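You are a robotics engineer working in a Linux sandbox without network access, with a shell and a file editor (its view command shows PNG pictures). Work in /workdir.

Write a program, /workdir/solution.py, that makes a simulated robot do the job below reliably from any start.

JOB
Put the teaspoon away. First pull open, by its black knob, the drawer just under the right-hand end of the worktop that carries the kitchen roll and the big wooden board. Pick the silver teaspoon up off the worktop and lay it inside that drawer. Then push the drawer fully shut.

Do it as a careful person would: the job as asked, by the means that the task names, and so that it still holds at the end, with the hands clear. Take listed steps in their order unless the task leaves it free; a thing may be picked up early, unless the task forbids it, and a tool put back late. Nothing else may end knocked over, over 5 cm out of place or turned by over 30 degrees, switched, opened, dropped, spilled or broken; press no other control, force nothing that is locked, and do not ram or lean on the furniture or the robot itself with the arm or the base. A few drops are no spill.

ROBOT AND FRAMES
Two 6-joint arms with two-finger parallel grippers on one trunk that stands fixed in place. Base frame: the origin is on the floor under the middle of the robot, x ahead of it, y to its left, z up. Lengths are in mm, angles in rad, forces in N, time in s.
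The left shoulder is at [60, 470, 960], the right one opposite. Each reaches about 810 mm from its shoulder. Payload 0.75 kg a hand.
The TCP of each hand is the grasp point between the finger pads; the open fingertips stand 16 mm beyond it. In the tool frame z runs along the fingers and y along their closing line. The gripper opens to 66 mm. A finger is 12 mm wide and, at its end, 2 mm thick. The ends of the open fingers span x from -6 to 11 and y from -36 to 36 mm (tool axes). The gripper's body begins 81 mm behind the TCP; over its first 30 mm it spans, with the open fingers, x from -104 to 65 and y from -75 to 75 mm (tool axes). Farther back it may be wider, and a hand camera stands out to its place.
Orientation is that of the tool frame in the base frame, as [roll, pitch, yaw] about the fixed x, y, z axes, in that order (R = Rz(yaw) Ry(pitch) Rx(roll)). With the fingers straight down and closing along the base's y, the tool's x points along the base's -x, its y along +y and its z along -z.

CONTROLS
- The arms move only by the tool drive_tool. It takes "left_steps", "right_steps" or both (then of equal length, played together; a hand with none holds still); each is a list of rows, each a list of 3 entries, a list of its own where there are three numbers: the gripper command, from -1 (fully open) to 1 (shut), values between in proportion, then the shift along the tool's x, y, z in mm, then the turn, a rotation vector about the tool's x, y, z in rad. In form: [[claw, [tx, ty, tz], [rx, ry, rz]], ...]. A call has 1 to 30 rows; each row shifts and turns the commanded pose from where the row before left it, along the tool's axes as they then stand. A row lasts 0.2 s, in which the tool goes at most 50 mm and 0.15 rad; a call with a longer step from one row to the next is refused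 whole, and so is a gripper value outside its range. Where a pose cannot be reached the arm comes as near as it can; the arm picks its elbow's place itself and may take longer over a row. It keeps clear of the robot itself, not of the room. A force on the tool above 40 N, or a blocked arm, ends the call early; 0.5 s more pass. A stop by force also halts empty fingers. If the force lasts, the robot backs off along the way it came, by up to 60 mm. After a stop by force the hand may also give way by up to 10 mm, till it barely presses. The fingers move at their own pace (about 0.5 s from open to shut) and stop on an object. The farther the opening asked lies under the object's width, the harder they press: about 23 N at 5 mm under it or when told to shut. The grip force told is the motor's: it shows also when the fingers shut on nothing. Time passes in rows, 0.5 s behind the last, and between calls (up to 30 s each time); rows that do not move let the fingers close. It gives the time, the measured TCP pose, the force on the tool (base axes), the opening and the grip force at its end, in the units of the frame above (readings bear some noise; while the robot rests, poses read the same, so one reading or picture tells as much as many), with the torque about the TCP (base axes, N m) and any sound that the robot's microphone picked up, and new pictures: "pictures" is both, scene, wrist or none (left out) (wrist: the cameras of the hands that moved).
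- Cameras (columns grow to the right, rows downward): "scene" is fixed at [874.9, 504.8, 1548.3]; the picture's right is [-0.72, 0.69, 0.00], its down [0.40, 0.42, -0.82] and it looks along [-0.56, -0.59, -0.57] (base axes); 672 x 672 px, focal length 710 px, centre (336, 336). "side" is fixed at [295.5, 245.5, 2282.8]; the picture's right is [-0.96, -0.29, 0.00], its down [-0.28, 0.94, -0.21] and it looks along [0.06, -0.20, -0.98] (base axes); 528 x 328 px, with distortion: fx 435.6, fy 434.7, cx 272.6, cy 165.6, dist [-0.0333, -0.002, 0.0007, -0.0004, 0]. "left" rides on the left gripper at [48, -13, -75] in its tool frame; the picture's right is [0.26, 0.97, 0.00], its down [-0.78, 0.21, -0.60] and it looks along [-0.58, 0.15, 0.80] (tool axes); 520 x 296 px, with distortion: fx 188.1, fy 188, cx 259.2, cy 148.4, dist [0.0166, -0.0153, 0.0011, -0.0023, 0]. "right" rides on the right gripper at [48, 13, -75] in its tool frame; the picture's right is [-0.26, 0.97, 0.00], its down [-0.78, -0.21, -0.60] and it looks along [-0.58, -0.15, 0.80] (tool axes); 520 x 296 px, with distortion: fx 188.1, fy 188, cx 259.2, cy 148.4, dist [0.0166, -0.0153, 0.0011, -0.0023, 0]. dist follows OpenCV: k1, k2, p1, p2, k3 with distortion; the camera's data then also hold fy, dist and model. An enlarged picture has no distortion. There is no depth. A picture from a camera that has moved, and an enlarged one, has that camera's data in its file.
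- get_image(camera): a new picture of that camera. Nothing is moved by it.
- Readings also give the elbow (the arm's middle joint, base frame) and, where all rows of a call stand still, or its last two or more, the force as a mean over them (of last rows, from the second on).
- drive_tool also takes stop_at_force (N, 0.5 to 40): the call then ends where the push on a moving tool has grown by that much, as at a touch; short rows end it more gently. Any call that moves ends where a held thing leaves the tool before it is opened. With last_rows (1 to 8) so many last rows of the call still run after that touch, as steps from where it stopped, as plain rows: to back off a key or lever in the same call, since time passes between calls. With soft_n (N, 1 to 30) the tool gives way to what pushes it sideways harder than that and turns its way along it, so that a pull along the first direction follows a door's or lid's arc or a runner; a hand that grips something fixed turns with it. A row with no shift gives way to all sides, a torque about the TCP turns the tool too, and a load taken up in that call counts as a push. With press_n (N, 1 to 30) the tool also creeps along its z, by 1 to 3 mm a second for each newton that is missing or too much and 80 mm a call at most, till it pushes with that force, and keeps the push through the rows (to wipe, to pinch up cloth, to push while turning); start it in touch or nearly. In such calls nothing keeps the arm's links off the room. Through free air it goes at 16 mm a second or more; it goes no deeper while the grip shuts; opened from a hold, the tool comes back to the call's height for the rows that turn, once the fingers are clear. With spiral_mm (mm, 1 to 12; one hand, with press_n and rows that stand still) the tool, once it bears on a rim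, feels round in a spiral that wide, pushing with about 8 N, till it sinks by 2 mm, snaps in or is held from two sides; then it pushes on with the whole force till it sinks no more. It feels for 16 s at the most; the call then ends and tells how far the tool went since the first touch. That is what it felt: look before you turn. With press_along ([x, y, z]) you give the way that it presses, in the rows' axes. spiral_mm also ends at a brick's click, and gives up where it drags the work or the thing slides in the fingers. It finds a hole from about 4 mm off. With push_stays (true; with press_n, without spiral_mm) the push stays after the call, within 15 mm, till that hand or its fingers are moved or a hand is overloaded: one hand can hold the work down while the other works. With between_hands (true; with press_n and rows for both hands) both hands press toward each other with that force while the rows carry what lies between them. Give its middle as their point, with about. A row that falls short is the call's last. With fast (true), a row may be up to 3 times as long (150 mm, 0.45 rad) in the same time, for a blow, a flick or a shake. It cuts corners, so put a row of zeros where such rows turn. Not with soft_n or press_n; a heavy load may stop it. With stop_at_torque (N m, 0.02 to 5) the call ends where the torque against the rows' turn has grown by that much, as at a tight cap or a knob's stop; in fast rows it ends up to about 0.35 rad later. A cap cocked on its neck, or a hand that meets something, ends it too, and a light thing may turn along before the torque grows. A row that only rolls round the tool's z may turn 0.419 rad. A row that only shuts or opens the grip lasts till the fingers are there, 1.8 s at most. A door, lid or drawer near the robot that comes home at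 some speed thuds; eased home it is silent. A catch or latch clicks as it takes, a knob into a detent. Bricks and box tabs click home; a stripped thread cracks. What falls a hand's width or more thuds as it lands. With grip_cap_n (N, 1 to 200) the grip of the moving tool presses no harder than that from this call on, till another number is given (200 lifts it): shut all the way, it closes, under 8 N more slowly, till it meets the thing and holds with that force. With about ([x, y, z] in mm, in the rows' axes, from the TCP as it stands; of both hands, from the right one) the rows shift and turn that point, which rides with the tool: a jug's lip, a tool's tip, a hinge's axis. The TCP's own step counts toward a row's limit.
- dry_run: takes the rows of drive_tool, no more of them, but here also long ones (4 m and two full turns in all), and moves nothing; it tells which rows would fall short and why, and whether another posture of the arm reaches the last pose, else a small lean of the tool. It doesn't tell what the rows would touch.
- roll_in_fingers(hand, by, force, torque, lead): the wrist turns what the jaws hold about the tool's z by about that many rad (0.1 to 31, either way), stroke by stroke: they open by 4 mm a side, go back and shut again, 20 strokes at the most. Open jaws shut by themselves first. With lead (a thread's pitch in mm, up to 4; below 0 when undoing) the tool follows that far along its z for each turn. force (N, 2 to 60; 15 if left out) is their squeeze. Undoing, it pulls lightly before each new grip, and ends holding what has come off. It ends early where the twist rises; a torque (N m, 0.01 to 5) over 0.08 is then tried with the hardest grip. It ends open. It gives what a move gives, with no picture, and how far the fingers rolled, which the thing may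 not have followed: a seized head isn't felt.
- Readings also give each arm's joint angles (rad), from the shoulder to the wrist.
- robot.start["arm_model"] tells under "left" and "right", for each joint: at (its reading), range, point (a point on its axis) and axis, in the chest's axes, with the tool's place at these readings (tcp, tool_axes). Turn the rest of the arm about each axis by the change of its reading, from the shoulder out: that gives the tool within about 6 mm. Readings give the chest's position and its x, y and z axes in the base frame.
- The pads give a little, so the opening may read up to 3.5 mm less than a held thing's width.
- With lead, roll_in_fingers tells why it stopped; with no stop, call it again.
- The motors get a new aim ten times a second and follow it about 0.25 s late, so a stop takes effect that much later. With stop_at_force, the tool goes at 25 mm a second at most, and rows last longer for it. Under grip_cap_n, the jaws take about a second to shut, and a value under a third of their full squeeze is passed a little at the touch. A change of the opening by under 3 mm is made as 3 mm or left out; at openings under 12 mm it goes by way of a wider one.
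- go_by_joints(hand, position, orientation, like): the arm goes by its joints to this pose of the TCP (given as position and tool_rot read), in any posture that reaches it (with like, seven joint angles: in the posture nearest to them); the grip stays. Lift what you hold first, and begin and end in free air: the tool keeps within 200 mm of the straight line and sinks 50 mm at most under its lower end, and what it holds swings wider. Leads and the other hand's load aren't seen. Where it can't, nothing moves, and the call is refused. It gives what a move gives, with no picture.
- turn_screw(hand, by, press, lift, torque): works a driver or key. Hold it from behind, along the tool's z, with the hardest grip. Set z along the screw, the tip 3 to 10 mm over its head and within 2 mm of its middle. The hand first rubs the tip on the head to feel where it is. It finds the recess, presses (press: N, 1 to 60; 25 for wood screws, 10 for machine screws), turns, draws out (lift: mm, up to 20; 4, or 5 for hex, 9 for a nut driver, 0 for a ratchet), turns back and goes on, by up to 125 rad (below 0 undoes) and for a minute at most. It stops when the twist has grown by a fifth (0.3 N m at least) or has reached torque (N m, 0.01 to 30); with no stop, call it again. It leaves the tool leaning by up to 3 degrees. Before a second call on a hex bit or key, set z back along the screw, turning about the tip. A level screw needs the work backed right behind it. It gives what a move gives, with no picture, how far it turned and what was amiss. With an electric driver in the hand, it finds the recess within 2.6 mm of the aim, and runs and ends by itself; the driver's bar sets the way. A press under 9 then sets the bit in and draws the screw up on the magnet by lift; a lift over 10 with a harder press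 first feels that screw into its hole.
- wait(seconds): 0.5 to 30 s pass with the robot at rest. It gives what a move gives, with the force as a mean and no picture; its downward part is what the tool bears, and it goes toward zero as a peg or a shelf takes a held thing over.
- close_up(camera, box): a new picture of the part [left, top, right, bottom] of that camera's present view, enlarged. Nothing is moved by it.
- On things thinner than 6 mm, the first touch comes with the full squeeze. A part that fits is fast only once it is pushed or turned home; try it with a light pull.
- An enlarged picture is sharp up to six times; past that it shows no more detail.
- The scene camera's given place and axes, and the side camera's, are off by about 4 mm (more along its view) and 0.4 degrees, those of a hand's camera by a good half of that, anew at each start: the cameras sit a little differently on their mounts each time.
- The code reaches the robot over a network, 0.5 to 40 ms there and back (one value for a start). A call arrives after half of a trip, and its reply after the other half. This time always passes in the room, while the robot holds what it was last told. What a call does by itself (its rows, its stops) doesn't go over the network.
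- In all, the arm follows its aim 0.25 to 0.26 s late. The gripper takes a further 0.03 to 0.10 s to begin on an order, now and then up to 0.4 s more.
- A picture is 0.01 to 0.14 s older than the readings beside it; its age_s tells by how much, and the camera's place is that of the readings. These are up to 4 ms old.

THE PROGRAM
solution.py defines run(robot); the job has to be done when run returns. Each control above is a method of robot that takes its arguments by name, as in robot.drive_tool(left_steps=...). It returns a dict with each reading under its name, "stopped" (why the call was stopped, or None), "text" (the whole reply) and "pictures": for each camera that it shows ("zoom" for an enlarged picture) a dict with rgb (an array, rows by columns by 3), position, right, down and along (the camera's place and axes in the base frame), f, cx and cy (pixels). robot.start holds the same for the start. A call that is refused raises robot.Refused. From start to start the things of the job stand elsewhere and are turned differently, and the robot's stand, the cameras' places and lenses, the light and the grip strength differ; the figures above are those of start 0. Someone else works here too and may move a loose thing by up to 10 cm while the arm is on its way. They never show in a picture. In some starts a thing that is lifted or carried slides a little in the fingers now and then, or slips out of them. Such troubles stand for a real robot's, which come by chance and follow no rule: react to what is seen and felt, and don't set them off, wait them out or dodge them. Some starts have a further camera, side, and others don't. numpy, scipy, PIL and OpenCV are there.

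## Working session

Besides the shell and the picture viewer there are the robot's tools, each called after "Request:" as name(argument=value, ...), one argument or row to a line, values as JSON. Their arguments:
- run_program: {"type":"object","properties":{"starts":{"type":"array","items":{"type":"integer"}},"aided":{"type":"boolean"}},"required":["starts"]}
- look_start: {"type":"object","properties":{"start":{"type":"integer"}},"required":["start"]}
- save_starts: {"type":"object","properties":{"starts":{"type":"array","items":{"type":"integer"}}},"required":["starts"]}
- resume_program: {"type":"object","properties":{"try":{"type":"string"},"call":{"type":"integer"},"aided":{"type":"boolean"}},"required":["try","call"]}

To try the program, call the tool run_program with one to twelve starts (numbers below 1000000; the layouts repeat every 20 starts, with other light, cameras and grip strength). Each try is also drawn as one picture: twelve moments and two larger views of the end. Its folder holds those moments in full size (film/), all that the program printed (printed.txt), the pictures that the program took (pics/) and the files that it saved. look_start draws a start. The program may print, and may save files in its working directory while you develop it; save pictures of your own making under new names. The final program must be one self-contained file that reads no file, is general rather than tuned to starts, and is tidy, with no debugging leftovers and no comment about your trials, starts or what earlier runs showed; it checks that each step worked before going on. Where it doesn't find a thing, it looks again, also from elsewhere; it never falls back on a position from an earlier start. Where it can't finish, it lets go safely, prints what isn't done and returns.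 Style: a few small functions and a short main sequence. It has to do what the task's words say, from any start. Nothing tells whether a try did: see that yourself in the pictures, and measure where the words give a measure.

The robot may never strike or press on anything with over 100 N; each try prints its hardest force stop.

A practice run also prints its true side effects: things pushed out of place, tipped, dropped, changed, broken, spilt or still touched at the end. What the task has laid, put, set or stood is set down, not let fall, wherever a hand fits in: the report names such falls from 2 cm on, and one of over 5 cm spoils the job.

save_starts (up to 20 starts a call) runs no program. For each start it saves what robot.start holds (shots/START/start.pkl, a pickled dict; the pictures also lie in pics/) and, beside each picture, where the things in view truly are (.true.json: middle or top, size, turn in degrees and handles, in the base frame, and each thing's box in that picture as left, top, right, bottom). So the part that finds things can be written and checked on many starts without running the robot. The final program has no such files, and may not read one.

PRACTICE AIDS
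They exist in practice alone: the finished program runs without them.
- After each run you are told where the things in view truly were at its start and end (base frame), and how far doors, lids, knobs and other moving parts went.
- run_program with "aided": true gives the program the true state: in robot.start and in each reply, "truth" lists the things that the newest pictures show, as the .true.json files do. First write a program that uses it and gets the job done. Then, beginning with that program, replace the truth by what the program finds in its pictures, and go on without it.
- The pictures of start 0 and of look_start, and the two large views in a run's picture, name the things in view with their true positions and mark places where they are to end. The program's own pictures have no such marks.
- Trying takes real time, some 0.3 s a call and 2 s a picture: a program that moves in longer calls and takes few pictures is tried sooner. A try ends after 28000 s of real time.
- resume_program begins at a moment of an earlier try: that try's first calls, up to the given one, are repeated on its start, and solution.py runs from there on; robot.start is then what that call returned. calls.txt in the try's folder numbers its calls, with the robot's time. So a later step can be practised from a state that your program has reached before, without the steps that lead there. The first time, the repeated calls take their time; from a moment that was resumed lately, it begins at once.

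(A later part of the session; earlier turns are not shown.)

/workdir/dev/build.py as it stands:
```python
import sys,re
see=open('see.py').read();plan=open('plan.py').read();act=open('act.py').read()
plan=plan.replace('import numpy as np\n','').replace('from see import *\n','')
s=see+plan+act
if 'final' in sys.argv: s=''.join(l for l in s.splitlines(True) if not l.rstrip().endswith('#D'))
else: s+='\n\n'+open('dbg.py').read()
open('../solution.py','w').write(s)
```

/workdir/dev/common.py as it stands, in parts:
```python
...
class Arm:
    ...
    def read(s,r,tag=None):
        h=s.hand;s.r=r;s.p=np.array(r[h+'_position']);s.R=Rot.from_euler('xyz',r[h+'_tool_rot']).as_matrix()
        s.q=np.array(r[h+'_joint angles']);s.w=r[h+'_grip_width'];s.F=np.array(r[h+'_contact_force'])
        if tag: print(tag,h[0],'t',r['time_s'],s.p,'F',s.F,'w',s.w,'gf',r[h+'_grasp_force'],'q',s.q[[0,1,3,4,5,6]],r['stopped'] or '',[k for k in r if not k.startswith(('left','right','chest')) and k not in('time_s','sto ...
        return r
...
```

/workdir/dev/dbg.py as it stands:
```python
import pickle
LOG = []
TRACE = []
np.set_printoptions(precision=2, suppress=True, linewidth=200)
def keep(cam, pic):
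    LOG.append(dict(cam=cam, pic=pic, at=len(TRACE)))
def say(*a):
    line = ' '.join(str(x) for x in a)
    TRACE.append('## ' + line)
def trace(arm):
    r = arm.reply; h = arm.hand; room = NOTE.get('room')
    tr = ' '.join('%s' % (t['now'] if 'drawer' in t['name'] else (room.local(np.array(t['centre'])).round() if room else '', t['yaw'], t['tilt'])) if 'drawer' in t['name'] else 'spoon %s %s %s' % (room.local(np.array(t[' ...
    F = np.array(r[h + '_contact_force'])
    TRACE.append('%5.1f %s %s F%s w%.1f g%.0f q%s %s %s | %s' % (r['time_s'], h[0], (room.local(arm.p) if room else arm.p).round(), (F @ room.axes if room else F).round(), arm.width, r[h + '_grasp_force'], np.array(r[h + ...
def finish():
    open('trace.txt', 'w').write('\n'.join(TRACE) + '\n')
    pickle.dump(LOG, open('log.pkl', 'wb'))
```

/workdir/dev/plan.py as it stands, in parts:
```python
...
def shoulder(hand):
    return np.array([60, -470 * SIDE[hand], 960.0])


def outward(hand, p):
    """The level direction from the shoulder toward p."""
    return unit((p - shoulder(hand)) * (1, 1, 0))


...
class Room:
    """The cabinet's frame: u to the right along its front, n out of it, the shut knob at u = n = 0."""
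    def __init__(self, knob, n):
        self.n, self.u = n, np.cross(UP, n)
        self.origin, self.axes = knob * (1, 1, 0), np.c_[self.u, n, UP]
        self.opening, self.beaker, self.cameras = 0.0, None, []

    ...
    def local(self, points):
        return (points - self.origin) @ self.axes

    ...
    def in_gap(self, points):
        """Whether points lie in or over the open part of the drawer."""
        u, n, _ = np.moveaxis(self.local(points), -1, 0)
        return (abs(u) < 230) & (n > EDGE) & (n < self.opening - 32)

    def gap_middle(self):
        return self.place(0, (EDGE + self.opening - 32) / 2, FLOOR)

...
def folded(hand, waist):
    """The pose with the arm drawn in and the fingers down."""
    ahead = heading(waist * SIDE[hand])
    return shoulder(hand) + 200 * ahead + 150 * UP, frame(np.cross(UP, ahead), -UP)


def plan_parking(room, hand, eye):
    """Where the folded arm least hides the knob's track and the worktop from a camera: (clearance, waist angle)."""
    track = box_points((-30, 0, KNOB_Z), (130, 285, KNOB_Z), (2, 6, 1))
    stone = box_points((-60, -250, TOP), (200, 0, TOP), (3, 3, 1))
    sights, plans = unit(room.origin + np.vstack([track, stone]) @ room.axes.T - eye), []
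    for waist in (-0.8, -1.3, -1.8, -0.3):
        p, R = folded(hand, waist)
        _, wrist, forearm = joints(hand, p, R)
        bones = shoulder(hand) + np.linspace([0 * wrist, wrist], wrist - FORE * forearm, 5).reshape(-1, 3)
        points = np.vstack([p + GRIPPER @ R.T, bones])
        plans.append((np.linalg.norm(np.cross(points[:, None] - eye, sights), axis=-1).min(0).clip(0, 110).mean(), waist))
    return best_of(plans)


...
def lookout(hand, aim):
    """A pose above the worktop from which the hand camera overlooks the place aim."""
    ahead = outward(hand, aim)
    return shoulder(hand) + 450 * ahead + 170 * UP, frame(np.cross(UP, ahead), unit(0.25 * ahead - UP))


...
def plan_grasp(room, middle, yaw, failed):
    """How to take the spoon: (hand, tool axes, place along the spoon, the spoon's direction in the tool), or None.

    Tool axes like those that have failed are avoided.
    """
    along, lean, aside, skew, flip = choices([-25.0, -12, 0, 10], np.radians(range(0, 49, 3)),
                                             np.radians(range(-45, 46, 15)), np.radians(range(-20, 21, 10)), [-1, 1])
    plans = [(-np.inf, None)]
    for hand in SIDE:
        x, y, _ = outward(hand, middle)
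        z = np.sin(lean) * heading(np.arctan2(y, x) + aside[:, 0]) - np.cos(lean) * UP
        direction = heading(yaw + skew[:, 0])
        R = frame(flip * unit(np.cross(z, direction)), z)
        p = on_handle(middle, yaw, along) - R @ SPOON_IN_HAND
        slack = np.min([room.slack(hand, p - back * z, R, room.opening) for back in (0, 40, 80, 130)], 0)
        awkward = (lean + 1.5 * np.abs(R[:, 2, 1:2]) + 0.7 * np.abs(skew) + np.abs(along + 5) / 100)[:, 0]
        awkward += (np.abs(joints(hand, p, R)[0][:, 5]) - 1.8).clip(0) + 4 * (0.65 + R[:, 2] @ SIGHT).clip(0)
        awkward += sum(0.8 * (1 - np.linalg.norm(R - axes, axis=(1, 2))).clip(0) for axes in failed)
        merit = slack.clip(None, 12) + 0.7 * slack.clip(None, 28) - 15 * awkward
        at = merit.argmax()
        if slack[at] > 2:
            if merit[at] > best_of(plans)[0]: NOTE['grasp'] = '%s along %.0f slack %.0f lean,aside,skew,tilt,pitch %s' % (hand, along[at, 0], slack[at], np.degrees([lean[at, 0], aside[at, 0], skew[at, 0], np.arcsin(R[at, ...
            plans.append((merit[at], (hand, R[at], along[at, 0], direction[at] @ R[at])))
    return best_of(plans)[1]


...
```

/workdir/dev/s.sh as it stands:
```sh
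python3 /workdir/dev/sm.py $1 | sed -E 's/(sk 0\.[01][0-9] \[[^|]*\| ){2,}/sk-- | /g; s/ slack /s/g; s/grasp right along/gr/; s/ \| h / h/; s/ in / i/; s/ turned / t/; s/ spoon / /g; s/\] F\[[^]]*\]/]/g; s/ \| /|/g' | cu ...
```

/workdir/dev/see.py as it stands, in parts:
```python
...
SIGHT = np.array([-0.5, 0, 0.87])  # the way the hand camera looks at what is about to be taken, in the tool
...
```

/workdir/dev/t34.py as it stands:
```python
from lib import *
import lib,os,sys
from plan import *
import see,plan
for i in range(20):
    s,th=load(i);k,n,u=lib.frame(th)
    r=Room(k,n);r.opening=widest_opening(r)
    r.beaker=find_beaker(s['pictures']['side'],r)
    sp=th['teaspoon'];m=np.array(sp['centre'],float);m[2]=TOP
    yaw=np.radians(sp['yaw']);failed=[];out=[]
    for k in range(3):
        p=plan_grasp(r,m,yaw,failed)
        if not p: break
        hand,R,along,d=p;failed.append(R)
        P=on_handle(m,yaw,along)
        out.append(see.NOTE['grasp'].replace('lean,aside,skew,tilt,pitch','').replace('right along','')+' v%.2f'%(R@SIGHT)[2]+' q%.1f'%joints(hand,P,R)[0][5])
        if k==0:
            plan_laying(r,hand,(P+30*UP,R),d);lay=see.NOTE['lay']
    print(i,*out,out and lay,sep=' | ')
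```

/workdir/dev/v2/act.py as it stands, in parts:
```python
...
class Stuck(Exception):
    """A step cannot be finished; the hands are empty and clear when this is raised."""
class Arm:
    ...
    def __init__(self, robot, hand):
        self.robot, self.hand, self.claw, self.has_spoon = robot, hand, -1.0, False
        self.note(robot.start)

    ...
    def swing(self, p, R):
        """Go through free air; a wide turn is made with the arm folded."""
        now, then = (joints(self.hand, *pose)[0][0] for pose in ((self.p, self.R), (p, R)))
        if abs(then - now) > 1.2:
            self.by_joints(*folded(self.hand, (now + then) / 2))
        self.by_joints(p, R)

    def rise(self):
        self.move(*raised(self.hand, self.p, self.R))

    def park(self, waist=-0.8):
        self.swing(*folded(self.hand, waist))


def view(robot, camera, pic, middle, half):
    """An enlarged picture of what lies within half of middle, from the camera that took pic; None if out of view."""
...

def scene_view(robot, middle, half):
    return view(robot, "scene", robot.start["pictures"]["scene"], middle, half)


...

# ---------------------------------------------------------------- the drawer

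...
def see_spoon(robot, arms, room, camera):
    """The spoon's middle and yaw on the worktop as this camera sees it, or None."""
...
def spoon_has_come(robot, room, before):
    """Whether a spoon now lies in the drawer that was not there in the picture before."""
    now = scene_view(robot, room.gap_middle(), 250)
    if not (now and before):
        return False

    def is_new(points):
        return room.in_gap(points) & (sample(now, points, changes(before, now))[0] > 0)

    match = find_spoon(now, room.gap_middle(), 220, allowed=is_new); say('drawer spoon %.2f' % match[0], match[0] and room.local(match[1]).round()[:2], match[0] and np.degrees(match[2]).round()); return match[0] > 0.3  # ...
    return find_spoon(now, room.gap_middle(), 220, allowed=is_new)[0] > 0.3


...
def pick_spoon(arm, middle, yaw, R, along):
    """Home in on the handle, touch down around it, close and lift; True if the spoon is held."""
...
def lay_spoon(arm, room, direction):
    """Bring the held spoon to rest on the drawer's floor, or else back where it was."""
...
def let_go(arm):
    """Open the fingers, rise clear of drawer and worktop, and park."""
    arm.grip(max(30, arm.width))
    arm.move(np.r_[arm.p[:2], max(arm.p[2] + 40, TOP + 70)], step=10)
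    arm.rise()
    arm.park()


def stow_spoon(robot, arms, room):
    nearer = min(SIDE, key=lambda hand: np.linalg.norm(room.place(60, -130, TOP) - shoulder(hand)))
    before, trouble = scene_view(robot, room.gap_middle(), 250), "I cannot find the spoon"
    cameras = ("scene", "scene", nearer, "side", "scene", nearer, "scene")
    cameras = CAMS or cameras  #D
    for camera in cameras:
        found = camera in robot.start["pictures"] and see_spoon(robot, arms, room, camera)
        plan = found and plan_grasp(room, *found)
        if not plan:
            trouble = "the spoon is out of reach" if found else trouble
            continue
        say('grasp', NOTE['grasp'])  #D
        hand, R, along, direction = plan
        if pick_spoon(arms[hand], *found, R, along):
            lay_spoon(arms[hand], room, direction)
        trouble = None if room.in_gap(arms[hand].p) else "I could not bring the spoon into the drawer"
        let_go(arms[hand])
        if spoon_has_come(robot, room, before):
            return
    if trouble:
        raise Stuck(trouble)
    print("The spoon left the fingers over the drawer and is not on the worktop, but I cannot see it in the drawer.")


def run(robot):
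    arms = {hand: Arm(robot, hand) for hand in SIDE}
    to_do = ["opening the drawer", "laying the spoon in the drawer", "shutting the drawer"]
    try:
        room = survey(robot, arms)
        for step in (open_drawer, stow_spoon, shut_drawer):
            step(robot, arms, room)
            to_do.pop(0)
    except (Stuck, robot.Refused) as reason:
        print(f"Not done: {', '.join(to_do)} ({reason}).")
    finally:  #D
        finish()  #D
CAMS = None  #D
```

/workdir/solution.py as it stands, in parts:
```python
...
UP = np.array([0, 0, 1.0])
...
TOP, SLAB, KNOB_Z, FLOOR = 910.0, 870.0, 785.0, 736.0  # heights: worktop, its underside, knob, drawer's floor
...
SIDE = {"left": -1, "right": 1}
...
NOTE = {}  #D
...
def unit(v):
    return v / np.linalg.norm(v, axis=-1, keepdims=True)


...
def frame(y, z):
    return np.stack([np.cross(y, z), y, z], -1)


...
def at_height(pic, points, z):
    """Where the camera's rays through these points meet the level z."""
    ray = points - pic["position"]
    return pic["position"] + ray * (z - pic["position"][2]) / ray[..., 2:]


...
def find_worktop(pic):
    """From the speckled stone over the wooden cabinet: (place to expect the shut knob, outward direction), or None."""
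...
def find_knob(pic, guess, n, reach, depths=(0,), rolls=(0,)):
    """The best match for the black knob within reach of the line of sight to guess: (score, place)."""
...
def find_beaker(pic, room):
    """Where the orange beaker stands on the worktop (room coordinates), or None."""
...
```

```bash
cd /workdir/dev && python3 - <<'E'
s=open('plan.py').read()
s=s.replace("+ 4 * (0.65 + R[:, 2] @ SIGHT).clip(0)","+ 3 * (0.55 + R[:, 2] @ SIGHT).clip(0)")
s=s.replace('''    ahead = outward(hand, aim)
    return shoulder(hand) + 450 * ahead + 170 * UP, frame(np.cross(UP, ahead), unit(0.25 * ahead - UP))''','''    ahead = outward(hand, aim)
    reach = min(450, (aim - shoulder(hand)) @ ahead - 200)
    return shoulder(hand) + reach * ahead + 250 * UP, frame(np.cross(UP, ahead), unit(0.48 * ahead - UP))''')
open('plan.py','w').write(s)

s=open('act.py').read()
s=s.replace('''        self.robot, self.hand, self.claw, self.has_spoon = robot, hand, -1.0, False
''','''        self.robot, self.hand, self.claw, self.has_spoon, self.parking = robot, hand, -1.0, False, None
''')
s=s.replace('''    def park(self, waist=-0.8):
        self.swing(*folded(self.hand, waist))
''','''    def park(self, waist=None):
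        """Fold the arm out of the way, at this waist angle from now on."""
        self.parking = self.parking if waist is None else waist
        self.swing(*folded(self.hand, self.parking))
''')
a=s.index('def scene_view');b=s.index('# ---------------------------------------------------------------- the drawer')
s=s[:a]+'''def fixed_view(robot, room, middle, half):
    camera = room.cameras[0]
    return view(robot, camera, robot.start["pictures"][camera], middle, half)


def see_knob(robot, room, guess, reach):
    """The knob's place as the fixed camera sees it, or None."""
    pic = fixed_view(robot, room, guess, 110)
    score, place = find_knob(pic, guess, room.n, reach) if pic else (0, None)
    say('scene knob %.2f' % score, pic and room.local(at_height(pic, place, KNOB_Z)).round(1))  #D
    return at_height(pic, place, KNOB_Z) if score > 0.25 else None


def clear_view(robot, arms, room, cameras):
    """Rank the fixed cameras by how freely they can see the drawer, and park the arms out of the best one's way."""
    def parking(camera):
        return [plan_parking(room, hand, robot.start["pictures"][camera]["position"]) for hand in arms]

    room.cameras = sorted(cameras, key=lambda camera: -min(100, min(parking(camera))[0]))
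    room.cameras = FIXED or room.cameras  #D
    say('cameras', room.cameras, np.round(parking(room.cameras[0]), 1).tolist())  #D
    for arm, (_, waist) in zip(arms.values(), parking(room.cameras[0])):
        if waist != arm.parking:
            arm.park(waist)


def survey(robot, arms):
    """With the arms out of the cameras' way, find the worktop and the knob under its right-hand end."""
    cameras = [name for name in ("scene", "side") if name in robot.start["pictures"]]
    for arm in arms.values():
        arm.rise()
    for waist, camera in itertools.product((-0.8, -1.8, 0.0), cameras):
        for arm in arms.values():
            arm.park(waist)
        pic = robot.get_image(camera=camera)["pictures"][camera]
        keep(camera, pic)  #D
        found = find_worktop(pic)
        if found:
            room = Room(*found)
            clear_view(robot, arms, room, cameras)
            knob = see_knob(robot, room, found[0], 18)
            if knob is not None:
                room.origin, room.beaker = knob * (1, 1, 0), find_beaker(pic, room)
                NOTE['room'] = room  #D
                return room
    raise Stuck("I cannot find the drawer")


'''+s[b:]
s=s.replace("now = scene_view(robot, room.gap_middle(), 250)","now = fixed_view(robot, room, room.gap_middle(), 250)")
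a=s.index('def stow_spoon');b=s.index('def run(robot)')
s=s[:a]+'''def stow_spoon(robot, arms, room):
    best, other = room.cameras[0], room.cameras[-1]
    nearer = min(SIDE, key=lambda hand: np.linalg.norm(room.place(60, -130, TOP) - shoulder(hand)))
    before, trouble, failed = fixed_view(robot, room, room.gap_middle(), 250), "I cannot find the spoon", []
    cameras = (best, best, other, nearer, best, other, nearer, best)
    cameras = CAMS or cameras  #D
    for camera in cameras:
        found = see_spoon(robot, arms, room, camera)
        if not found:
            continue
        failed = [(middle, axes) for middle, axes in failed if np.linalg.norm(middle - found[0]) < 25]
        if FLIP and not failed: failed.append((found[0], plan_grasp(room, *found, [])[1]))  #D
        plan, trouble = plan_grasp(room, *found, [axes for _, axes in failed]), "the spoon is out of reach"
        if not plan:
            continue
        say('grasp', NOTE['grasp'], 'view %.2f' % (plan[1][2] @ SIGHT))  #D
        hand, R, along, direction = plan
        trouble = "I could not bring the spoon into the drawer"
        if pick_spoon(arms[hand], *found, R, along):
            lay_spoon(arms[hand], room, direction)
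            trouble = None if room.in_gap(arms[hand].p) else trouble
        let_go(arms[hand])
        if spoon_has_come(robot, room, before):
            return
        failed.append((found[0], R))
    if trouble:
        raise Stuck(trouble)
    print("The spoon left the fingers over the drawer and is not on the worktop, but I cannot see it in the drawer.")


'''+s[b:]
open('act.py','w').write(s)
s=open('dbg.py').read()
s=s.replace("CAMS = None  #D","CAMS = None\nFIXED = None\nFLIP = False")
open('dbg.py','w').write(s)
E
python3 build.py && printf '\nFIXED=["side","scene"]\nFLIP=True\n' >> ../solution.py && python3 -c "
import sys;sys.path.insert(0,'/workdir');import solution" && python3 t34.py | sed -E 's/ +/ /g; s/\. / /g; s/\.\]/]/g; s/\[ /[/g; s/slack /s/g' | cut -d'|' -f1-3
```

```text
0 | -12 s40 [18 -15 0 1 18] v-0.67 q0.4 | 0 s29 [18 0 20 -1 18] v-0.67 q-0.1 
1 | 10 s28 [27 30 -10 -1 -27] v-0.55 q-0.7 | 0 s32 [30 30 10 13 -27] v-0.98 q2.0 
2 | 0 s30 [18 -15 0 13 -12] v-0.72 q1.1 | 0 s40 [27 -45 0 -8 -26] v-0.99 q-1.8 
3 | -12 s9 [24 -45 0 -2 24] v-0.59 q0.8 | -25 s14 [42 -45 -10 -4 42] v-0.98 q-1.7 
4 | []
5 | 0 s28 [18 15 0 16 -8] v-0.90 q1.7 | 0 s28 [18 15 0 -16 -8] v-0.76 q-1.4 
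6 | 0 s29 [45 -45 0 -10 -44] v-0.96 q-1.7 | 0 s31 [30 -15 0 20 -23] v-0.57 q1.1 
7 | 10 s37 [27 -15 10 3 -27] v-0.55 q0.5 | 0 s33 [48 -30 0 0 -48] v-0.95 q-2.0 
8 | 0 s28 [6 45 0 -4 4] v-0.83 q-1.6 | 0 s31 [6 -45 0 4 -4] v-0.83 q1.7 
9 | 10 s30 [33 0 0 -5 -33] v-0.46 q-0.2 | 10 s29 [39 30 20 -1 -39] v-0.99 q2.4 
10 | 0 s29 [12 15 0 -10 -6] v-0.80 q-1.3 | 0 s32 [12 0 0 12 -3] v-0.88 q1.8 
11 | 0 s29 [12 -30 0 -4 -11] v-0.75 q0.2 | 0 s32 [12 -30 -20 -0 -12] v-0.75 q0.6 
12 | -12 s31 [21 -30 0 12 17] v-0.67 q1.3 | 0 s29 [27 -45 0 -9 25] v-0.99 q-1.8 
13 | 0 s37 [27 15 0 -23 -14] v-0.66 q-1.4 | -12 s33 [27 15 0 23 -14] v-0.89 q1.8 
14 | 0 s31 [24 30 0 -12 -21] v-0.62 q-1.2 | 0 s30 [30 45 0 8 -29] v-0.99 q1.8 
15 | 0 s36 [21 -15 0 17 -12] v-0.71 q1.3 | 0 s39 [24 -30 0 -15 -19] v-0.95 q-1.8 
16 | 0 s30 [12 45 0 -5 -11] v-0.76 q-1.3 | 0 s30 [12 45 0 5 -11] v-0.94 q1.8 
17 | -25 s23 [36 -45 -10 -12 34] v-0.98 q-1.7 | -25 s27 [33 -45 -20 17 29] v-0.50 q1.6 
18 | -12 s26 [6 -45 0 -6 1] v-0.86 q-0.7 | -12 s28 [39 30 0 8 38] v-0.98 q1.7 
19 | -12 s36 [27 -15 0 -4 27] v-0.55 q0.2 | -12 s36 [27 15 20 1 27] v-0.55 q-0.3 
```

Request:
run_program(
  starts=[46],
  aided=true,
)

```text
start 46: the program ran to its end; ended at 195 s after 98 calls; force stops 0; side effects: none; picture: runs/052_start46/film.png
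truly, at the start (base frame, mm): cutlery drawer middle [710.0, -236.0, 763.0], slid to 0.0 (shut 0.0, open 410.0); teaspoon middle [607.0, -93.0, 917.0], turned 160.0 degrees
truly, at the end (base frame, mm): cutlery drawer middle [710.0, -236.0, 763.0], slid to -0.0 (shut 0.0, open 410.0); teaspoon middle [597.0, -238.0, 743.0], turned -132.0 degrees; magnetic planner middle [-76.0, -952.0, 1070.0], turned 135.0 degrees
truly, parts that move: cutlery drawer slides from 0 (shut) to 410 (open) mm: 0 at the start, 0 to 278.7 on the way, -0 at the end; cereal cupboard door turns from 0 (shut) to 100 (open) degrees: 0 at the start, 0 to 0 on the way, 0 at the end
```

```bash
cd /workdir/dev && ./s.sh 052 2500
```

```text
052_start46 cameras ['side', 'scene'] [[110.0, -0.8], [110.0, -0.8]]|sk 0.27 [11.3 -4.3/0.0|right 0->127s20 [-39 18]|hk 32 39 38 38 37|w26.1 [-0.2 -0.7 7.4]|lean -0.20 36.6/34.5|pull 122.3/121.7|sk 0.44 [0.6 122.2/121.8|left 122->285s21 [33 12]|hk 43 39 45|w26.1 [-1.6 0.9 7 ]|pull 278.3/276.4|sk 0.38 [1.3 276.9/276.9|side 0.57 [-31 -42] 160.0|gr 0s35 [30 -15 0 20 -23] view -0.57|hs 0.52 [-10 -5.5 0 ] -2.0 |hs 0.46 [8 -5.5 0 ] -2.0 |down [1.7 -2.3 5.1] w32.1 [-34 -37 917.] 160.0 0|lay u 80 turn 0s43 h55 i40 t2s31 rot 1.2|touch [-0.8 -0.3 0.4] w4.8 [ 76 142 743.] -132.0 4|drawer 0.76 [81 139] 228.0|left 277->62s35 [21 15]|sk 0.48 [0 61.5/61.0|right 62->0s21 [-24 21]|home 15 False/26.7|home 15 True/-0.0|sk 0.32 [0.1 0.6/-0.0 
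```

```bash
cd /workdir/dev && python3 - <<'E'
s=open('plan.py').read()
s=s.replace("self.opening, self.beaker, self.cameras = 0.0, None, []","self.opening, self.beaker, self.camera = 0.0, None, None")
s=s.replace('''        plans.append((np.linalg.norm(np.cross(points[:, None] - eye, sights), axis=-1).min(0).clip(0, 110).mean(), waist))
''','''        gaps = np.linalg.norm(np.cross(points[:, None] - eye, sights), axis=-1).min(0)
        plans.append((gaps.clip(0, 110).mean(), waist))
''')
open('plan.py','w').write(s)
s=open('act.py').read()
s=s.replace('''    def park(self, waist=None):
        """Fold the arm out of the way, at this waist angle from now on."""
        self.parking = self.parking if waist is None else waist
        self.swing(*folded(self.hand, self.parking))
''','''    def park(self):
        self.swing(*folded(self.hand, self.parking))


def set_parking(arms, waists):
    for arm, waist in zip(arms.values(), waists):
        if waist != arm.parking:
            arm.parking = waist
            arm.park()


def fixed_cameras(robot):
    return {name: pic for name, pic in robot.start["pictures"].items() if name not in SIDE}
''')
s=s.replace('''    camera = room.cameras[0]
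    return view(robot, camera, robot.start["pictures"][camera], middle, half)
''','''    return view(robot, room.camera, fixed_cameras(robot)[room.camera], middle, half)
''')
a=s.index('def clear_view');b=s.index('# ---------------------------------------------------------------- the drawer')
s=s[:a]+'''def rough_rooms(robot, arms):
    """The room as one fixed camera after another finds it, with the arms folded one way after another."""
    for waist, camera in itertools.product((-0.8, -1.8, 0.0), sorted(fixed_cameras(robot))):
        set_parking(arms, (waist, waist))
        pic = robot.get_image(camera=camera)["pictures"][camera]
        keep(camera, pic)  #D
        found = find_worktop(pic)
        if found:
            room = Room(*found)
            room.beaker = find_beaker(pic, room)
            yield room


def survey(robot, arms):
    """Find the worktop, the knob under its right-hand end and the fixed camera that has the freest view of them."""
    for arm in arms.values():
        arm.rise()
    for room in rough_rooms(robot, arms):
        plans = {camera: [plan_parking(room, hand, pic["position"]) for hand in arms]
                 for camera, pic in sorted(fixed_cameras(robot).items())}
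        if FIXED: plans = {FIXED: plans[FIXED]}  #D
        for room.camera in sorted(plans, key=lambda camera: -min(100, min(plans[camera])[0])):
            say('camera', room.camera, np.round(plans[room.camera], 1).ravel())  #D
            set_parking(arms, [waist for _, waist in plans[room.camera]])
            knob = see_knob(robot, room, room.place(0, 0, KNOB_Z), 18)
            if knob is not None:
                room.origin = knob * (1, 1, 0)
                NOTE['room'] = room  #D
                return room
    raise Stuck("I cannot find the drawer")


'''+s[b:]
s=s.replace('''    best, other = room.cameras[0], room.cameras[-1]
''','''    best, other = room.camera, max(fixed_cameras(robot), key=lambda camera: camera != room.camera)
''')
open('act.py','w').write(s)
E
python3 build.py && python3 -c "
import sys;sys.path.insert(0,'/workdir');import solution"
```

```text
(no output)
```

Request:
run_program(
  starts=[46,43,900002,900023,900003],
  aided=true,
)

```text
start 46: the program crashed; ended at 7 s after 6 calls; force stops 0; side effects: none; picture: runs/053_start46/film.png
truly, at the start (base frame, mm): cutlery drawer middle [710.0, -236.0, 763.0], slid to 0.0 (shut 0.0, open 410.0); teaspoon middle [607.0, -93.0, 917.0], turned 160.0 degrees
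truly, at the end (base frame, mm): cutlery drawer middle [710.0, -236.0, 763.0], slid to 0.0 (shut 0.0, open 410.0); teaspoon middle [607.0, -93.0, 917.0], turned 160.0 degrees; magnetic planner middle [-76.0, -952.0, 1070.0], turned 135.0 degrees
truly, parts that move: cutlery drawer slides from 0 (shut) to 410 (open) mm: 0 at the start, 0 to 0 on the way, 0 at the end
Traceback (most recent call last):
  File "solution.py", line 976, in run
    room = survey(robot, arms)
  File "solution.py", line 674, in survey
    if FIXED: plans = {FIXED: plans[FIXED]}  #D
       ^^^^^
NameError: name 'FIXED' is not defined

start 43: the program crashed; ended at 6 s after 6 calls; force stops 0; side effects: none; picture: runs/053_start43/film.png
truly, at the start (base frame, mm): cutlery drawer middle [710.0, -165.0, 763.0], slid to 0.0 (shut 0.0, open 410.0); teaspoon middle [628.0, -199.0, 917.0], turned -14.0 degrees; magnetic planner middle [-75.0, -882.0, 1070.0], turned 135.0 degrees
truly, at the end (base frame, mm): cutlery drawer middle [710.0, -165.0, 763.0], slid to 0.0 (shut 0.0, open 410.0); teaspoon middle [628.0, -199.0, 917.0], turned -14.0 degrees; magnetic planner middle [-75.0, -882.0, 1070.0], turned 135.0 degrees
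truly, parts that move: cutlery drawer slides from 0 (shut) to 410 (open) mm: 0 at the start, 0 to 0 on the way, 0 at the end
Traceback (most recent call last):
  File "solution.py", line 976, in run
    room = survey(robot, arms)
  File "solution.py", line 674, in survey
    if FIXED: plans = {FIXED: plans[FIXED]}  #D
       ^^^^^
NameError: name 'FIXED' is not defined

start 900002: the program crashed; ended at 6 s after 6 calls; force stops 0; side effects: none; picture: runs/053_start900002/film.png
truly, at the start (base frame, mm): cutlery drawer middle [781.0, -519.0, 763.0], slid to 0.0 (shut 0.0, open 410.0); teaspoon middle [671.0, -483.0, 917.0], turned 118.0 degrees
truly, at the end (base frame, mm): cutlery drawer middle [781.0, -519.0, 763.0], slid to 0.0 (shut 0.0, open 410.0); teaspoon middle [671.0, -483.0, 917.0], turned 118.0 degrees; toddler beaker middle [588.0, -684.0, 953.0], turned -135.0 degrees
truly, parts that move: cutlery drawer slides from 0 (shut) to 410 (open) mm: 0 at the start, 0 to 0 on the way, 0 at the end
Traceback (most recent call last):
  File "solution.py", line 976, in run
    room = survey(robot, arms)
  File "solution.py", line 674, in survey
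    if FIXED: plans = {FIXED: plans[FIXED]}  #D
       ^^^^^
NameError: name 'FIXED' is not defined

start 900023: the program crashed; ended at 7 s after 6 calls; force stops 0; side effects: none; picture: runs/053_start900023/film.png
truly, at the start (base frame, mm): cutlery drawer middle [710.0, -165.0, 763.0], slid to 0.0 (shut 0.0, open 410.0); teaspoon middle [628.0, -199.0, 917.0], turned -14.0 degrees; magnetic planner middle [-76.0, -882.0, 1070.0], turned 135.0 degrees
truly, at the end (base frame, mm): cutlery drawer middle [710.0, -165.0, 763.0], slid to 0.0 (shut 0.0, open 410.0); teaspoon middle [628.0, -199.0, 917.0], turned -14.0 degrees; magnetic planner middle [-76.0, -882.0, 1070.0], turned 135.0 degrees
truly, parts that move: cutlery drawer slides from 0 (shut) to 410 (open) mm: 0 at the start, 0 to 0 on the way, 0 at the end
Traceback (most recent call last):
  File "solution.py", line 976, in run
    room = survey(robot, arms)
  File "solution.py", line 674, in survey
    if FIXED: plans = {FIXED: plans[FIXED]}  #D
       ^^^^^
NameError: name 'FIXED' is not defined

start 900003: the program crashed; ended at 7 s after 6 calls; force stops 0; side effects: none; picture: runs/053_start900003/film.png
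truly, at the start (base frame, mm): cutlery drawer middle [710.0, -165.0, 763.0], slid to 0.0 (shut 0.0, open 410.0); teaspoon middle [628.0, -199.0, 917.0], turned -14.0 degrees; magnetic planner middle [-76.0, -882.0, 1070.0], turned 135.0 degrees
truly, at the end (base frame, mm): cutlery drawer middle [710.0, -165.0, 763.0], slid to 0.0 (shut 0.0, open 410.0); teaspoon middle [628.0, -199.0, 917.0], turned -14.0 degrees; magnetic planner middle [-76.0, -882.0, 1070.0], turned 135.0 degrees
truly, parts that move: cutlery drawer slides from 0 (shut) to 410 (open) mm: 0 at the start, 0 to 0 on the way, 0 at the end
Traceback (most recent call last):
  File "solution.py", line 976, in run
    room = survey(robot, arms)
  File "solution.py", line 674, in survey
    if FIXED: plans = {FIXED: plans[FIXED]}  #D
       ^^^^^
NameError: name 'FIXED' is not defined
```

```bash
cd /workdir/dev && sed -i '/^CAMS = None  #D$/d' act.py && printf 'CAMS = None\nFIXED = None\nFLIP = False\n' >> dbg.py && python3 build.py && tail -5 ../solution.py && python3 -m pyflakes ../solution.py 2>&1 | head
```

```text
    open('trace.txt', 'w').write('\n'.join(TRACE) + '\n')
    pickle.dump(LOG, open('log.pkl', 'wb'))
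CAMS = None
FIXED = None
FLIP = False
python3.13: No module named pyflakes
```

Request:
run_program(
  starts=[900002],
  aided=true,
)

```text
start 900002: the program ran to its end; ended at 177 s after 92 calls; force stops 0; side effects: none; picture: runs/054_start900002/film.png
truly, at the start (base frame, mm): cutlery drawer middle [781.0, -519.0, 763.0], slid to 0.0 (shut 0.0, open 410.0); teaspoon middle [671.0, -483.0, 917.0], turned 118.0 degrees
truly, at the end (base frame, mm): cutlery drawer middle [781.0, -519.0, 763.0], slid to 0.0 (shut 0.0, open 410.0); teaspoon middle [688.0, -535.0, 743.0], turned 53.0 degrees; toddler beaker middle [588.0, -684.0, 953.0], turned -135.0 degrees
truly, parts that move: cutlery drawer slides from 0 (shut) to 410 (open) mm: 0 at the start, 0 to 294.4 on the way, 0 at the end; cereal cupboard door turns from 0 (shut) to 100 (open) degrees: 0 at the start, 0 to 0 on the way, 0 at the end
```

Request:
run_program(
  starts=[46,43,900023,900003],
  aided=true,
)

```text
start 46: the program ran to its end; ended at 199 s after 103 calls; force stops 0; side effects: tea spoon was dropped, not set down; teaspoon was let fall 19 cm into its place; picture: runs/055_start46/film.png
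truly, at the start (base frame, mm): cutlery drawer middle [710.0, -236.0, 763.0], slid to 0.0 (shut 0.0, open 410.0); teaspoon middle [607.0, -93.0, 917.0], turned 160.0 degrees
truly, at the end (base frame, mm): cutlery drawer middle [710.0, -236.0, 763.0], slid to -0.0 (shut 0.0, open 410.0); teaspoon middle [753.0, -220.0, 743.0], turned 166.0 degrees; magnetic planner middle [-76.0, -952.0, 1070.0], turned 135.0 degrees
truly, parts that move: cutlery drawer slides from 0 (shut) to 410 (open) mm: 0 at the start, 0 to 278.6 on the way, -0 at the end; cereal cupboard door turns from 0 (shut) to 100 (open) degrees: 0 at the start, 0 to 0 on the way, 0 at the end

start 43: the program ran to its end; ended at 289 s after 138 calls; force stops 1, the hardest at 40 N; side effects: none; picture: runs/055_start43/film.png
truly, at the start (base frame, mm): cutlery drawer middle [710.0, -165.0, 763.0], slid to 0.0 (shut 0.0, open 410.0); teaspoon middle [628.0, -199.0, 917.0], turned -14.0 degrees; magnetic planner middle [-75.0, -882.0, 1070.0], turned 135.0 degrees
truly, at the end (base frame, mm): cutlery drawer middle [710.0, -165.0, 763.0], slid to 0.1 (shut 0.0, open 410.0); teaspoon middle [618.0, -152.0, 743.0], turned 48.0 degrees; magnetic planner middle [-75.0, -882.0, 1070.0], turned 135.0 degrees
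truly, parts that move: cutlery drawer slides from 0 (shut) to 410 (open) mm: 0 at the start, 0 to 278.9 on the way, 0.1 at the end; cereal cupboard door turns from 0 (shut) to 100 (open) degrees: 0 at the start, 0 to 0 on the way, 0 at the end; utensil drawer slides from 0 (shut) to 410 (open) mm: 0 at the start, 0 to 0 on the way, 0 at the end
The spoon left the fingers over the drawer and is not on the worktop, but I cannot see it in the drawer.

start 900023: the program ran to its end; ended at 155 s after 83 calls; force stops 1, the hardest at 40 N; side effects: none; picture: runs/055_start900023/film.png
truly, at the start (base frame, mm): cutlery drawer middle [710.0, -165.0, 763.0], slid to 0.0 (shut 0.0, open 410.0); teaspoon middle [628.0, -199.0, 917.0], turned -14.0 degrees; magnetic planner middle [-76.0, -882.0, 1070.0], turned 135.0 degrees
truly, at the end (base frame, mm): cutlery drawer middle [710.0, -165.0, 763.0], slid to 0.1 (shut 0.0, open 410.0); teaspoon middle [641.0, -168.0, 743.0], turned 49.0 degrees; far1 drawer top [761.0, -216.0, 736.0], turned -135.0 degrees; magnetic planner middle [-76.0, -882.0, 1070.0], turned 135.0 degrees
truly, parts that move: cutlery drawer slides from 0 (shut) to 410 (open) mm: 0 at the start, 0 to 272.6 on the way, 0.1 at the end; cereal cupboard door turns from 0 (shut) to 100 (open) degrees: 0 at the start, 0 to 0 on the way, 0 at the end; utensil drawer slides from 0 (shut) to 410 (open) mm: 0 at the start, 0 to 0 on the way, 0 at the end

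start 900003: the program ran to its end; ended at 208 s after 104 calls; force stops 1, the hardest at 40 N; side effects: none; picture: runs/055_start900003/film.png
truly, at the start (base frame, mm): cutlery drawer middle [710.0, -165.0, 763.0], slid to 0.0 (shut 0.0, open 410.0); teaspoon middle [628.0, -199.0, 917.0], turned -14.0 degrees; magnetic planner middle [-76.0, -882.0, 1070.0], turned 135.0 degrees
truly, at the end (base frame, mm): cutlery drawer middle [710.0, -165.0, 763.0], slid to 0.0 (shut 0.0, open 410.0); teaspoon middle [653.0, -154.0, 743.0], turned 19.0 degrees; magnetic planner middle [-76.0, -882.0, 1070.0], turned 135.0 degrees
truly, parts that move: cutlery drawer slides from 0 (shut) to 410 (open) mm: 0 at the start, 0 to 273 on the way, 0 at the end; cereal cupboard door turns from 0 (shut) to 100 (open) degrees: 0 at the start, 0 to 0 on the way, 0 at the end; utensil drawer slides from 0 (shut) to 410 (open) mm: 0 at the start, 0 to 0 on the way, 0 at the end
```

```bash
cd /workdir/dev && ./s.sh 054 1500; ./s.sh 055 1500
```

```text
054_start900002 camera side [110 -0.8 110 -0.8]|sk 0.42 [10.6 14.3/0.0|right 0->285s21 [-24 21]|hk 50 45 48|w27.4 [3.4 -1.3 3.2]|lean -0.20 1.6/0.9|tug 12 34.9/33.0|pull 296.6/294.3|sk 0.51 [1.8 294.8/294.4|side 0.65 [50 -114] 116.0|gr 0s28 [18 -15 0 14 -12] view -0.73|hs 0.73 [-1 -2.5 0 ] 2.0 |hs 0.74 [-2.5 -1 0 ] 0.0 |down [1.9 -1.7 9 ] w31.9 [ 53 -114 917.] 118.0 0|lay u 80 turn 175s48 h55 i0 t2s28 rot 1.2|touch [-0.2 -0.5 3.6] w4.5 [ 78 136 743.] 53.0 22|drawer 0.65 [75 144] 56.0|right 295->0s2 [0 39]|home 15 False/294.4|home 15 False/294.4|home 22 False/277.3|home 28 False/239.9|sk--|sk 0.20 [24.5 109.2/239.9|sk--|sk 0.52 [1.2 240/239.9|right 240->0s16 [6 33]|home 15 True/0.1|sk 0.40 [-0.6 0/0.0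 
055_start43 camera side [110 -0.8 110 -0.8]|sk 0.22 [9.7 -16.2/0.0|camera scene [86.9 -1.8 110 -0.8]|sk 0.29 [3.7 0.1/0.0|left 0->222s31 [27 9]|hk 41 32 38 43 44|w28.1 [-4.8 2 15.2]|lean -0.20 -0.3/0.7|!F 40 N|tug 12 9.1/10.3|follow 51.8/52.7|pull 220.3/220.8|sk 0.31 [0.3 219.4/221.1|left 219->285s31 [33 15]|hk 44 33 41 41 44|w27.0 [-4.7 0.4 7.9]|pull 277.7/276.9|sk 0.32 [-0.2 274.7/277.1|scene 0.63 [82 -178] 344.0|gr -12s7 [27 -45 0 -1 27] view -0.55|hs 0.56 [-2.5 -17.5 0 ] -4.0 |hs 0.53 [0.5 0.5 0 ] 0.0 |down [3.4 -1.7 6.4] w31.0 [ 83 -193 917.] -14.0 0|lay u 80 turn 180s42 h55 i80 t2s6 rot 1.1|touch [-1.7 -0.9 3.6] w6.5 [ 56 131 744.] 48.0 2|drawer 0.00 0.0 0.0|scene 0.21 [242 -62] 180.0|side 0.16 [-102 -84] 104.0|right 0.19 [87 -304] 308.0|scene 0.21 [243 -63] 180.0|side 0.17 [-61 -277] 232.0|right 0.20 [-57 -260] 224.0|scene 0.21 [242 -62] 180.0|left 275->0s27 [21 18]|home 15 True/0.1|sk 0.29 [-0.3 1/0.1 
055_start46 camera scene [110 -0.8 110 -0.8]|sk 0.35 [3.2 1.6/0.0|right 0->127s20 [-39 18]|hk 27 31 36 38|w25.2 [2.3 -0.1 5.5]|lean -0.20 25.7/23.5|pull 125.4/124.0|sk 0.39 [0.3 123.7/124.3|left 124->285s25 [33 12]|hk 44 38 43 43|w26.7 [-3.7 0.7 7.5]|pull 278.9/278.1|sk 0.45 [2.4 277.1/278.6|scene 0.69 [-30 -39] 160.0|gr 0s28 [45 -45 0 -10 -44] view -0.96|hs 0.41 [-2.5 -23.5 0 ] -4.0 |hs 0.35 [6.5 -2.5 0 ] -2.0 |drawer 0.00 0 0|scene 0.69 [-30 -39] 160.0|grasp right along 0s27 [30 -15 0 20 -23] view -0.57|hs 0.50 [0.5 -22 0 ] -2.0 |hs 0.43 [-1 -1 0] -2.0 |down [1.7 -2.4 5.6] w32.1 [-25 -43 917.] 160.0 0|lay u 80 turn 0s44 h55 i0 t2s23 rot 1.2|!the held thing left the tool; the commanded pose is now the|touch [-22.2 -40.5 200.6] w0.0 [-38 43 743.] 166.0 13|drawer 0.69 [-45 45] 164.0|left 277->62s24 [24 15]|sk 0.37 [0.5 65.6/65.8|right 66->0s21 [-24 21]|home 15 False/32.9|home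 15 True/-0.0|sk 0.36 [-0 0/-0.0 
055_start900003 camera scene [110 -1.8 110 -0.8]|sk 0.32 [-0.3 0.9/0.0|left 0->222s23 [24 12]|hk 50 38 44|w27.0 [1.4 0.4 9.1]|lean -0.20 -0.2/0.1|tug 12 26.0/26.3|pull 220.4/219.9|sk 0.36 [-1.3 221.5/220.5|left 222->285s31 [33 15]|hk 51 39 43|w27.0 [-3.4 0.8 7.8]|pull 277.0/272.7|sk 0.38 [-1.8 274.2/272.9|scene 0.57 [84 -179] 344.0|gr -12s8 [27 -45 0 -2 27] view -0.55|hs 0.17 [15.5 -31 0 ] 8.0 |drawer 0.00 0 0|scene 0.59 [1 -125] 332.0|grasp right along -12s26 [36 -15 0 -27 25] view -0.89|hs 0.68 [-1 -5.5 0 ] -4.0 |hs 0.68 [0.5 0.5 0 ] 0.0 |down [-4.1 5.1 8.2] w32.1 [ 1 -122 917.] -28.0 5|lay u 40 turn 190s19 h55 i80 t2s20 rot 1.2|touch [-1.3 0.3 5.5] w1.9 [ 30 127 746.] 30.0 93|drawer 0.64 [29 114] 20.0|left 274->0s21 [18 21]|!F 40 N|home 15 True/-0.0|sk 0.32 [0 0/0.0 
055_start900023 camera scene [101.1 -0.8 110 -0.8]|sk 0.38 [-0 1.7/0.0|left 0->222s23 [18 15]|hk 55 41 48 49|w28.1 [3.4 1.3 9.9]|lean -0.20 -0.1/0.0|!F 40 N|tug 12 9.9/10.1|follow 50.9/51.0|pull 222.1/221.6|sk 0.40 [-0.6 226/222.3|left 226->285s31 [33 15]|hk 55 44 44 44 45|w25.9 [-1.4 2 4.8]|pull 277.0/270.4|sk 0.39 [-0.6 275.5/271.0|scene 0.66 [85 -183] 344.0|gr -12s9 [27 -45 0 -3 27] view -0.55|hs 0.53 [-34 17 0] -2.0 |hs 0.53 [-1 -1 0] -2.0 |down [2.3 -2.4 7.8] w31.7 [ 87 -157 917.] -14.0 0|lay u 80 turn 180s43 h55 i0 t2s25 rot 1.1|touch [-2.1 -1 3.5] w6.2 [ 54 132 743.] 49.0 1|drawer 0.90 [50 113] 48.0|left 275->0s22 [9 27]|sk 0.38 [-0 0/0.1 
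```

```bash
cd /workdir/dev && grep -B3 -A14 -m1 "^## down" /workdir/runs/055_start46/trace.txt | sed -E 's/ +/ /g; s/\. / /g; s/\.\]/]/g; s/\[ /[/g' | cut -c1-220; ls /workdir/runs/055_start46 /workdir/runs/032_start5; cat /workdir/runs/032_start5/printed.txt | tail -3;  grep -B3 -A8 -m1 "^## down" /workdir/runs/032_start5/trace.txt | sed -E 's/ +/ /g; s/\. / /g; s/\.\]/]/g; s/\[ /[/g' | cut -c1-220; grep -l "left the tool" /workdir/runs/*/trace.txt
```

```text
113.5 r [-11 -54 948] F[32 6 -6] w32.1 g0 q[0.62 0.8 0.79 -0.16 1.06 1.09] | 278.6 spoon [-25 -43 917] 160.0 0
116.0 r [-13 -54 928] F[-18 -1 16] w32.4 g1 q[0.62 0.81 0.84 -0.16 0.98 1.09] | 278.6 spoon [-25 -43 917] 160.0 0
117.7 r [-13 -54 928] F[4 2 6] w32.1 g0 q[0.62 0.81 0.84 -0.17 0.99 1.09] | 278.6 spoon [-25 -43 917] 160.0 0
## down [1.7 -2.4 5.6]
118.9 r [-14 -55 927] F[10 2 6] w4.8 g33 q[0.62 0.81 0.84 -0.16 0.98 1.09] | 278.6 spoon [-25 -43 918] 163.0 19
119.6 r [-14 -55 927] F[9 3 6] w4.8 g33 q[0.62 0.81 0.84 -0.16 0.98 1.09] | 278.6 spoon [-25 -43 918] 163.0 19
120.5 r [-13 -56 946] F[32 5 -6] w4.8 g32 q[0.62 0.82 0.75 -0.15 1.08 1.08] | 278.6 spoon [-23 -45 937] 162.0 18
121.4 r [-13 -55 948] F[26 4 -8] w4.8 g33 q[0.62 0.82 0.74 -0.15 1.09 1.08] | 278.6 spoon [-24 -45 939] 162.0 17
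## lay u 80 turn 0 slack 44 | h 55 in 0 turned 2 slack 23 rot 1.2
122.7 r [-14 -56 972] F[31 5 -8] w4.8 g33 q[0.62 0.83 0.66 -0.15 1.16 1.06] | 278.6 spoon [-24 -47 962] 162.0 18
123.4 r [-14 -55 965] F[-19 -4 7] w4.8 g33 q[0.62 0.83 0.68 -0.15 1.14 1.06] | 278.6 spoon [-24 -45 955] 162.0 18
126.7 r [60 86 952] F[9 -1 -4] w0.0 g26 q[0.82 0.5 1.27 -0.07 0.97 0.34] thud STOP stopped in row 11 (right hand): the held thing left the tool; the commanded pose is now the measured one | 278.6 spoon [-38 43 743] 166.0
## touch [-22.2 -40.5 200.6]
127.6 r [60 86 952] F[-9 1 3] w30.0 g0 q[0.82 0.5 1.27 -0.07 0.96 0.34] | 278.6 spoon [-38 43 743] 166.0 13
128.9 r [61 86 973] F[3 -0 -10] w30.0 g0 q[0.82 0.5 1.19 -0.07 1.07 0.34] | 278.6 spoon [-38 43 743] 166.0 13
130.8 r [87 85 1134] F[2 0 -9] w30.0 g0 q[0.82 0.22 1.18 -0.06 1.08 0.33] | 278.6 spoon [-38 43 743] 166.0 13
132.4 r [481 -68 1108] F[-8 -6 7] w30.0 g0 q[0.02 -0.49 1.88 -0 1.76 0 ] | 278.6 spoon [-38 43 743] 166.0 13
134.0 r [630 -128 1106] F[-0 -9 5] w30.0 g0 q[-0.8 -0.49 1.88 0 1.77 -0 ] | 278.6 spoon [-38 43 743] 166.0 13
/workdir/runs/032_start5:
calls.txt
film
film.png
log.pkl
pics
printed.txt
solution.py
trace.txt

/workdir/runs/055_start46:
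calls.txt
film
film.png
log.pkl
pics
printed.txt
solution.py
trace.txt
218.4 r [41 -137 933] F[-4 -3 6] w31.9 g0 q[0.37 0.83 0.72 0.15 1.36 1.67] | 236.5 spoon [31 -122 917] -77.0 0
219.3 r [40 -135 925] F[25 10 1] w31.9 g0 q[0.38 0.84 0.72 0.15 1.35 1.67] | 236.5 spoon [31 -122 917] -77.0 0
223.0 r [41 -135 925] F[20 8 0] w31.7 g0 q[0.38 0.84 0.72 0.15 1.36 1.68] | 236.5 spoon [31 -122 917] -77.0 0
## down [-0.5 -1.5 22.2]
223.8 r [40 -134 924] F[-4 -3 9] w4.2 g26 q[0.38 0.84 0.72 0.15 1.35 1.68] | 236.5 spoon [29 -122 917] -79.0 9
224.5 r [40 -134 924] F[-3 -3 10] w4.2 g26 q[0.38 0.84 0.72 0.15 1.35 1.68] | 236.5 spoon [29 -122 917] -79.0 9
226.0 r [48 -131 924] F[3 1 -7] w4.4 g26 q[0.38 0.84 0.72 0.15 1.4 1.68] | 236.5 spoon [38 -119 918] -77.0 14
227.5 r [47 -134 964] F[21 10 -8] w4.4 g26 q[0.37 0.85 0.56 0.15 1.52 1.69] | 236.5 spoon [38 -122 958] -77.0 16
## lay u 120 turn 180 slack 38 | h 80 in 80 turned 2 slack 22 rot 2.1
229.5 r [120 -109 980] F[-21 -9 3] w5.7 g0 q[0.36 0.47 1.18 0.15 1.31 1.65] | 236.5 spoon [106 -90 966] -71.0 48
230.4 r [121 -109 981] F[-9 -4 4] w0.0 g20 q[0.36 0.47 1.19 0.15 1.31 1.65] STOP stopped in row 1 (right hand): the held thing left the tool; the commanded pose is now the measured one | 236.5 spoon [102 -62 917] -69.0 1
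235.3 r [121 120 993] F[24 -2 -6] w0.0 g20 q[0.87 0.63 0.86 0.01 1.81 0.09] | 236.5 spoon [102 -62 917] -69.0 13
/workdir/runs/024_start0/trace.txt
/workdir/runs/032_start5/trace.txt
/workdir/runs/048_start47/trace.txt
/workdir/runs/055_start46/trace.txt
```

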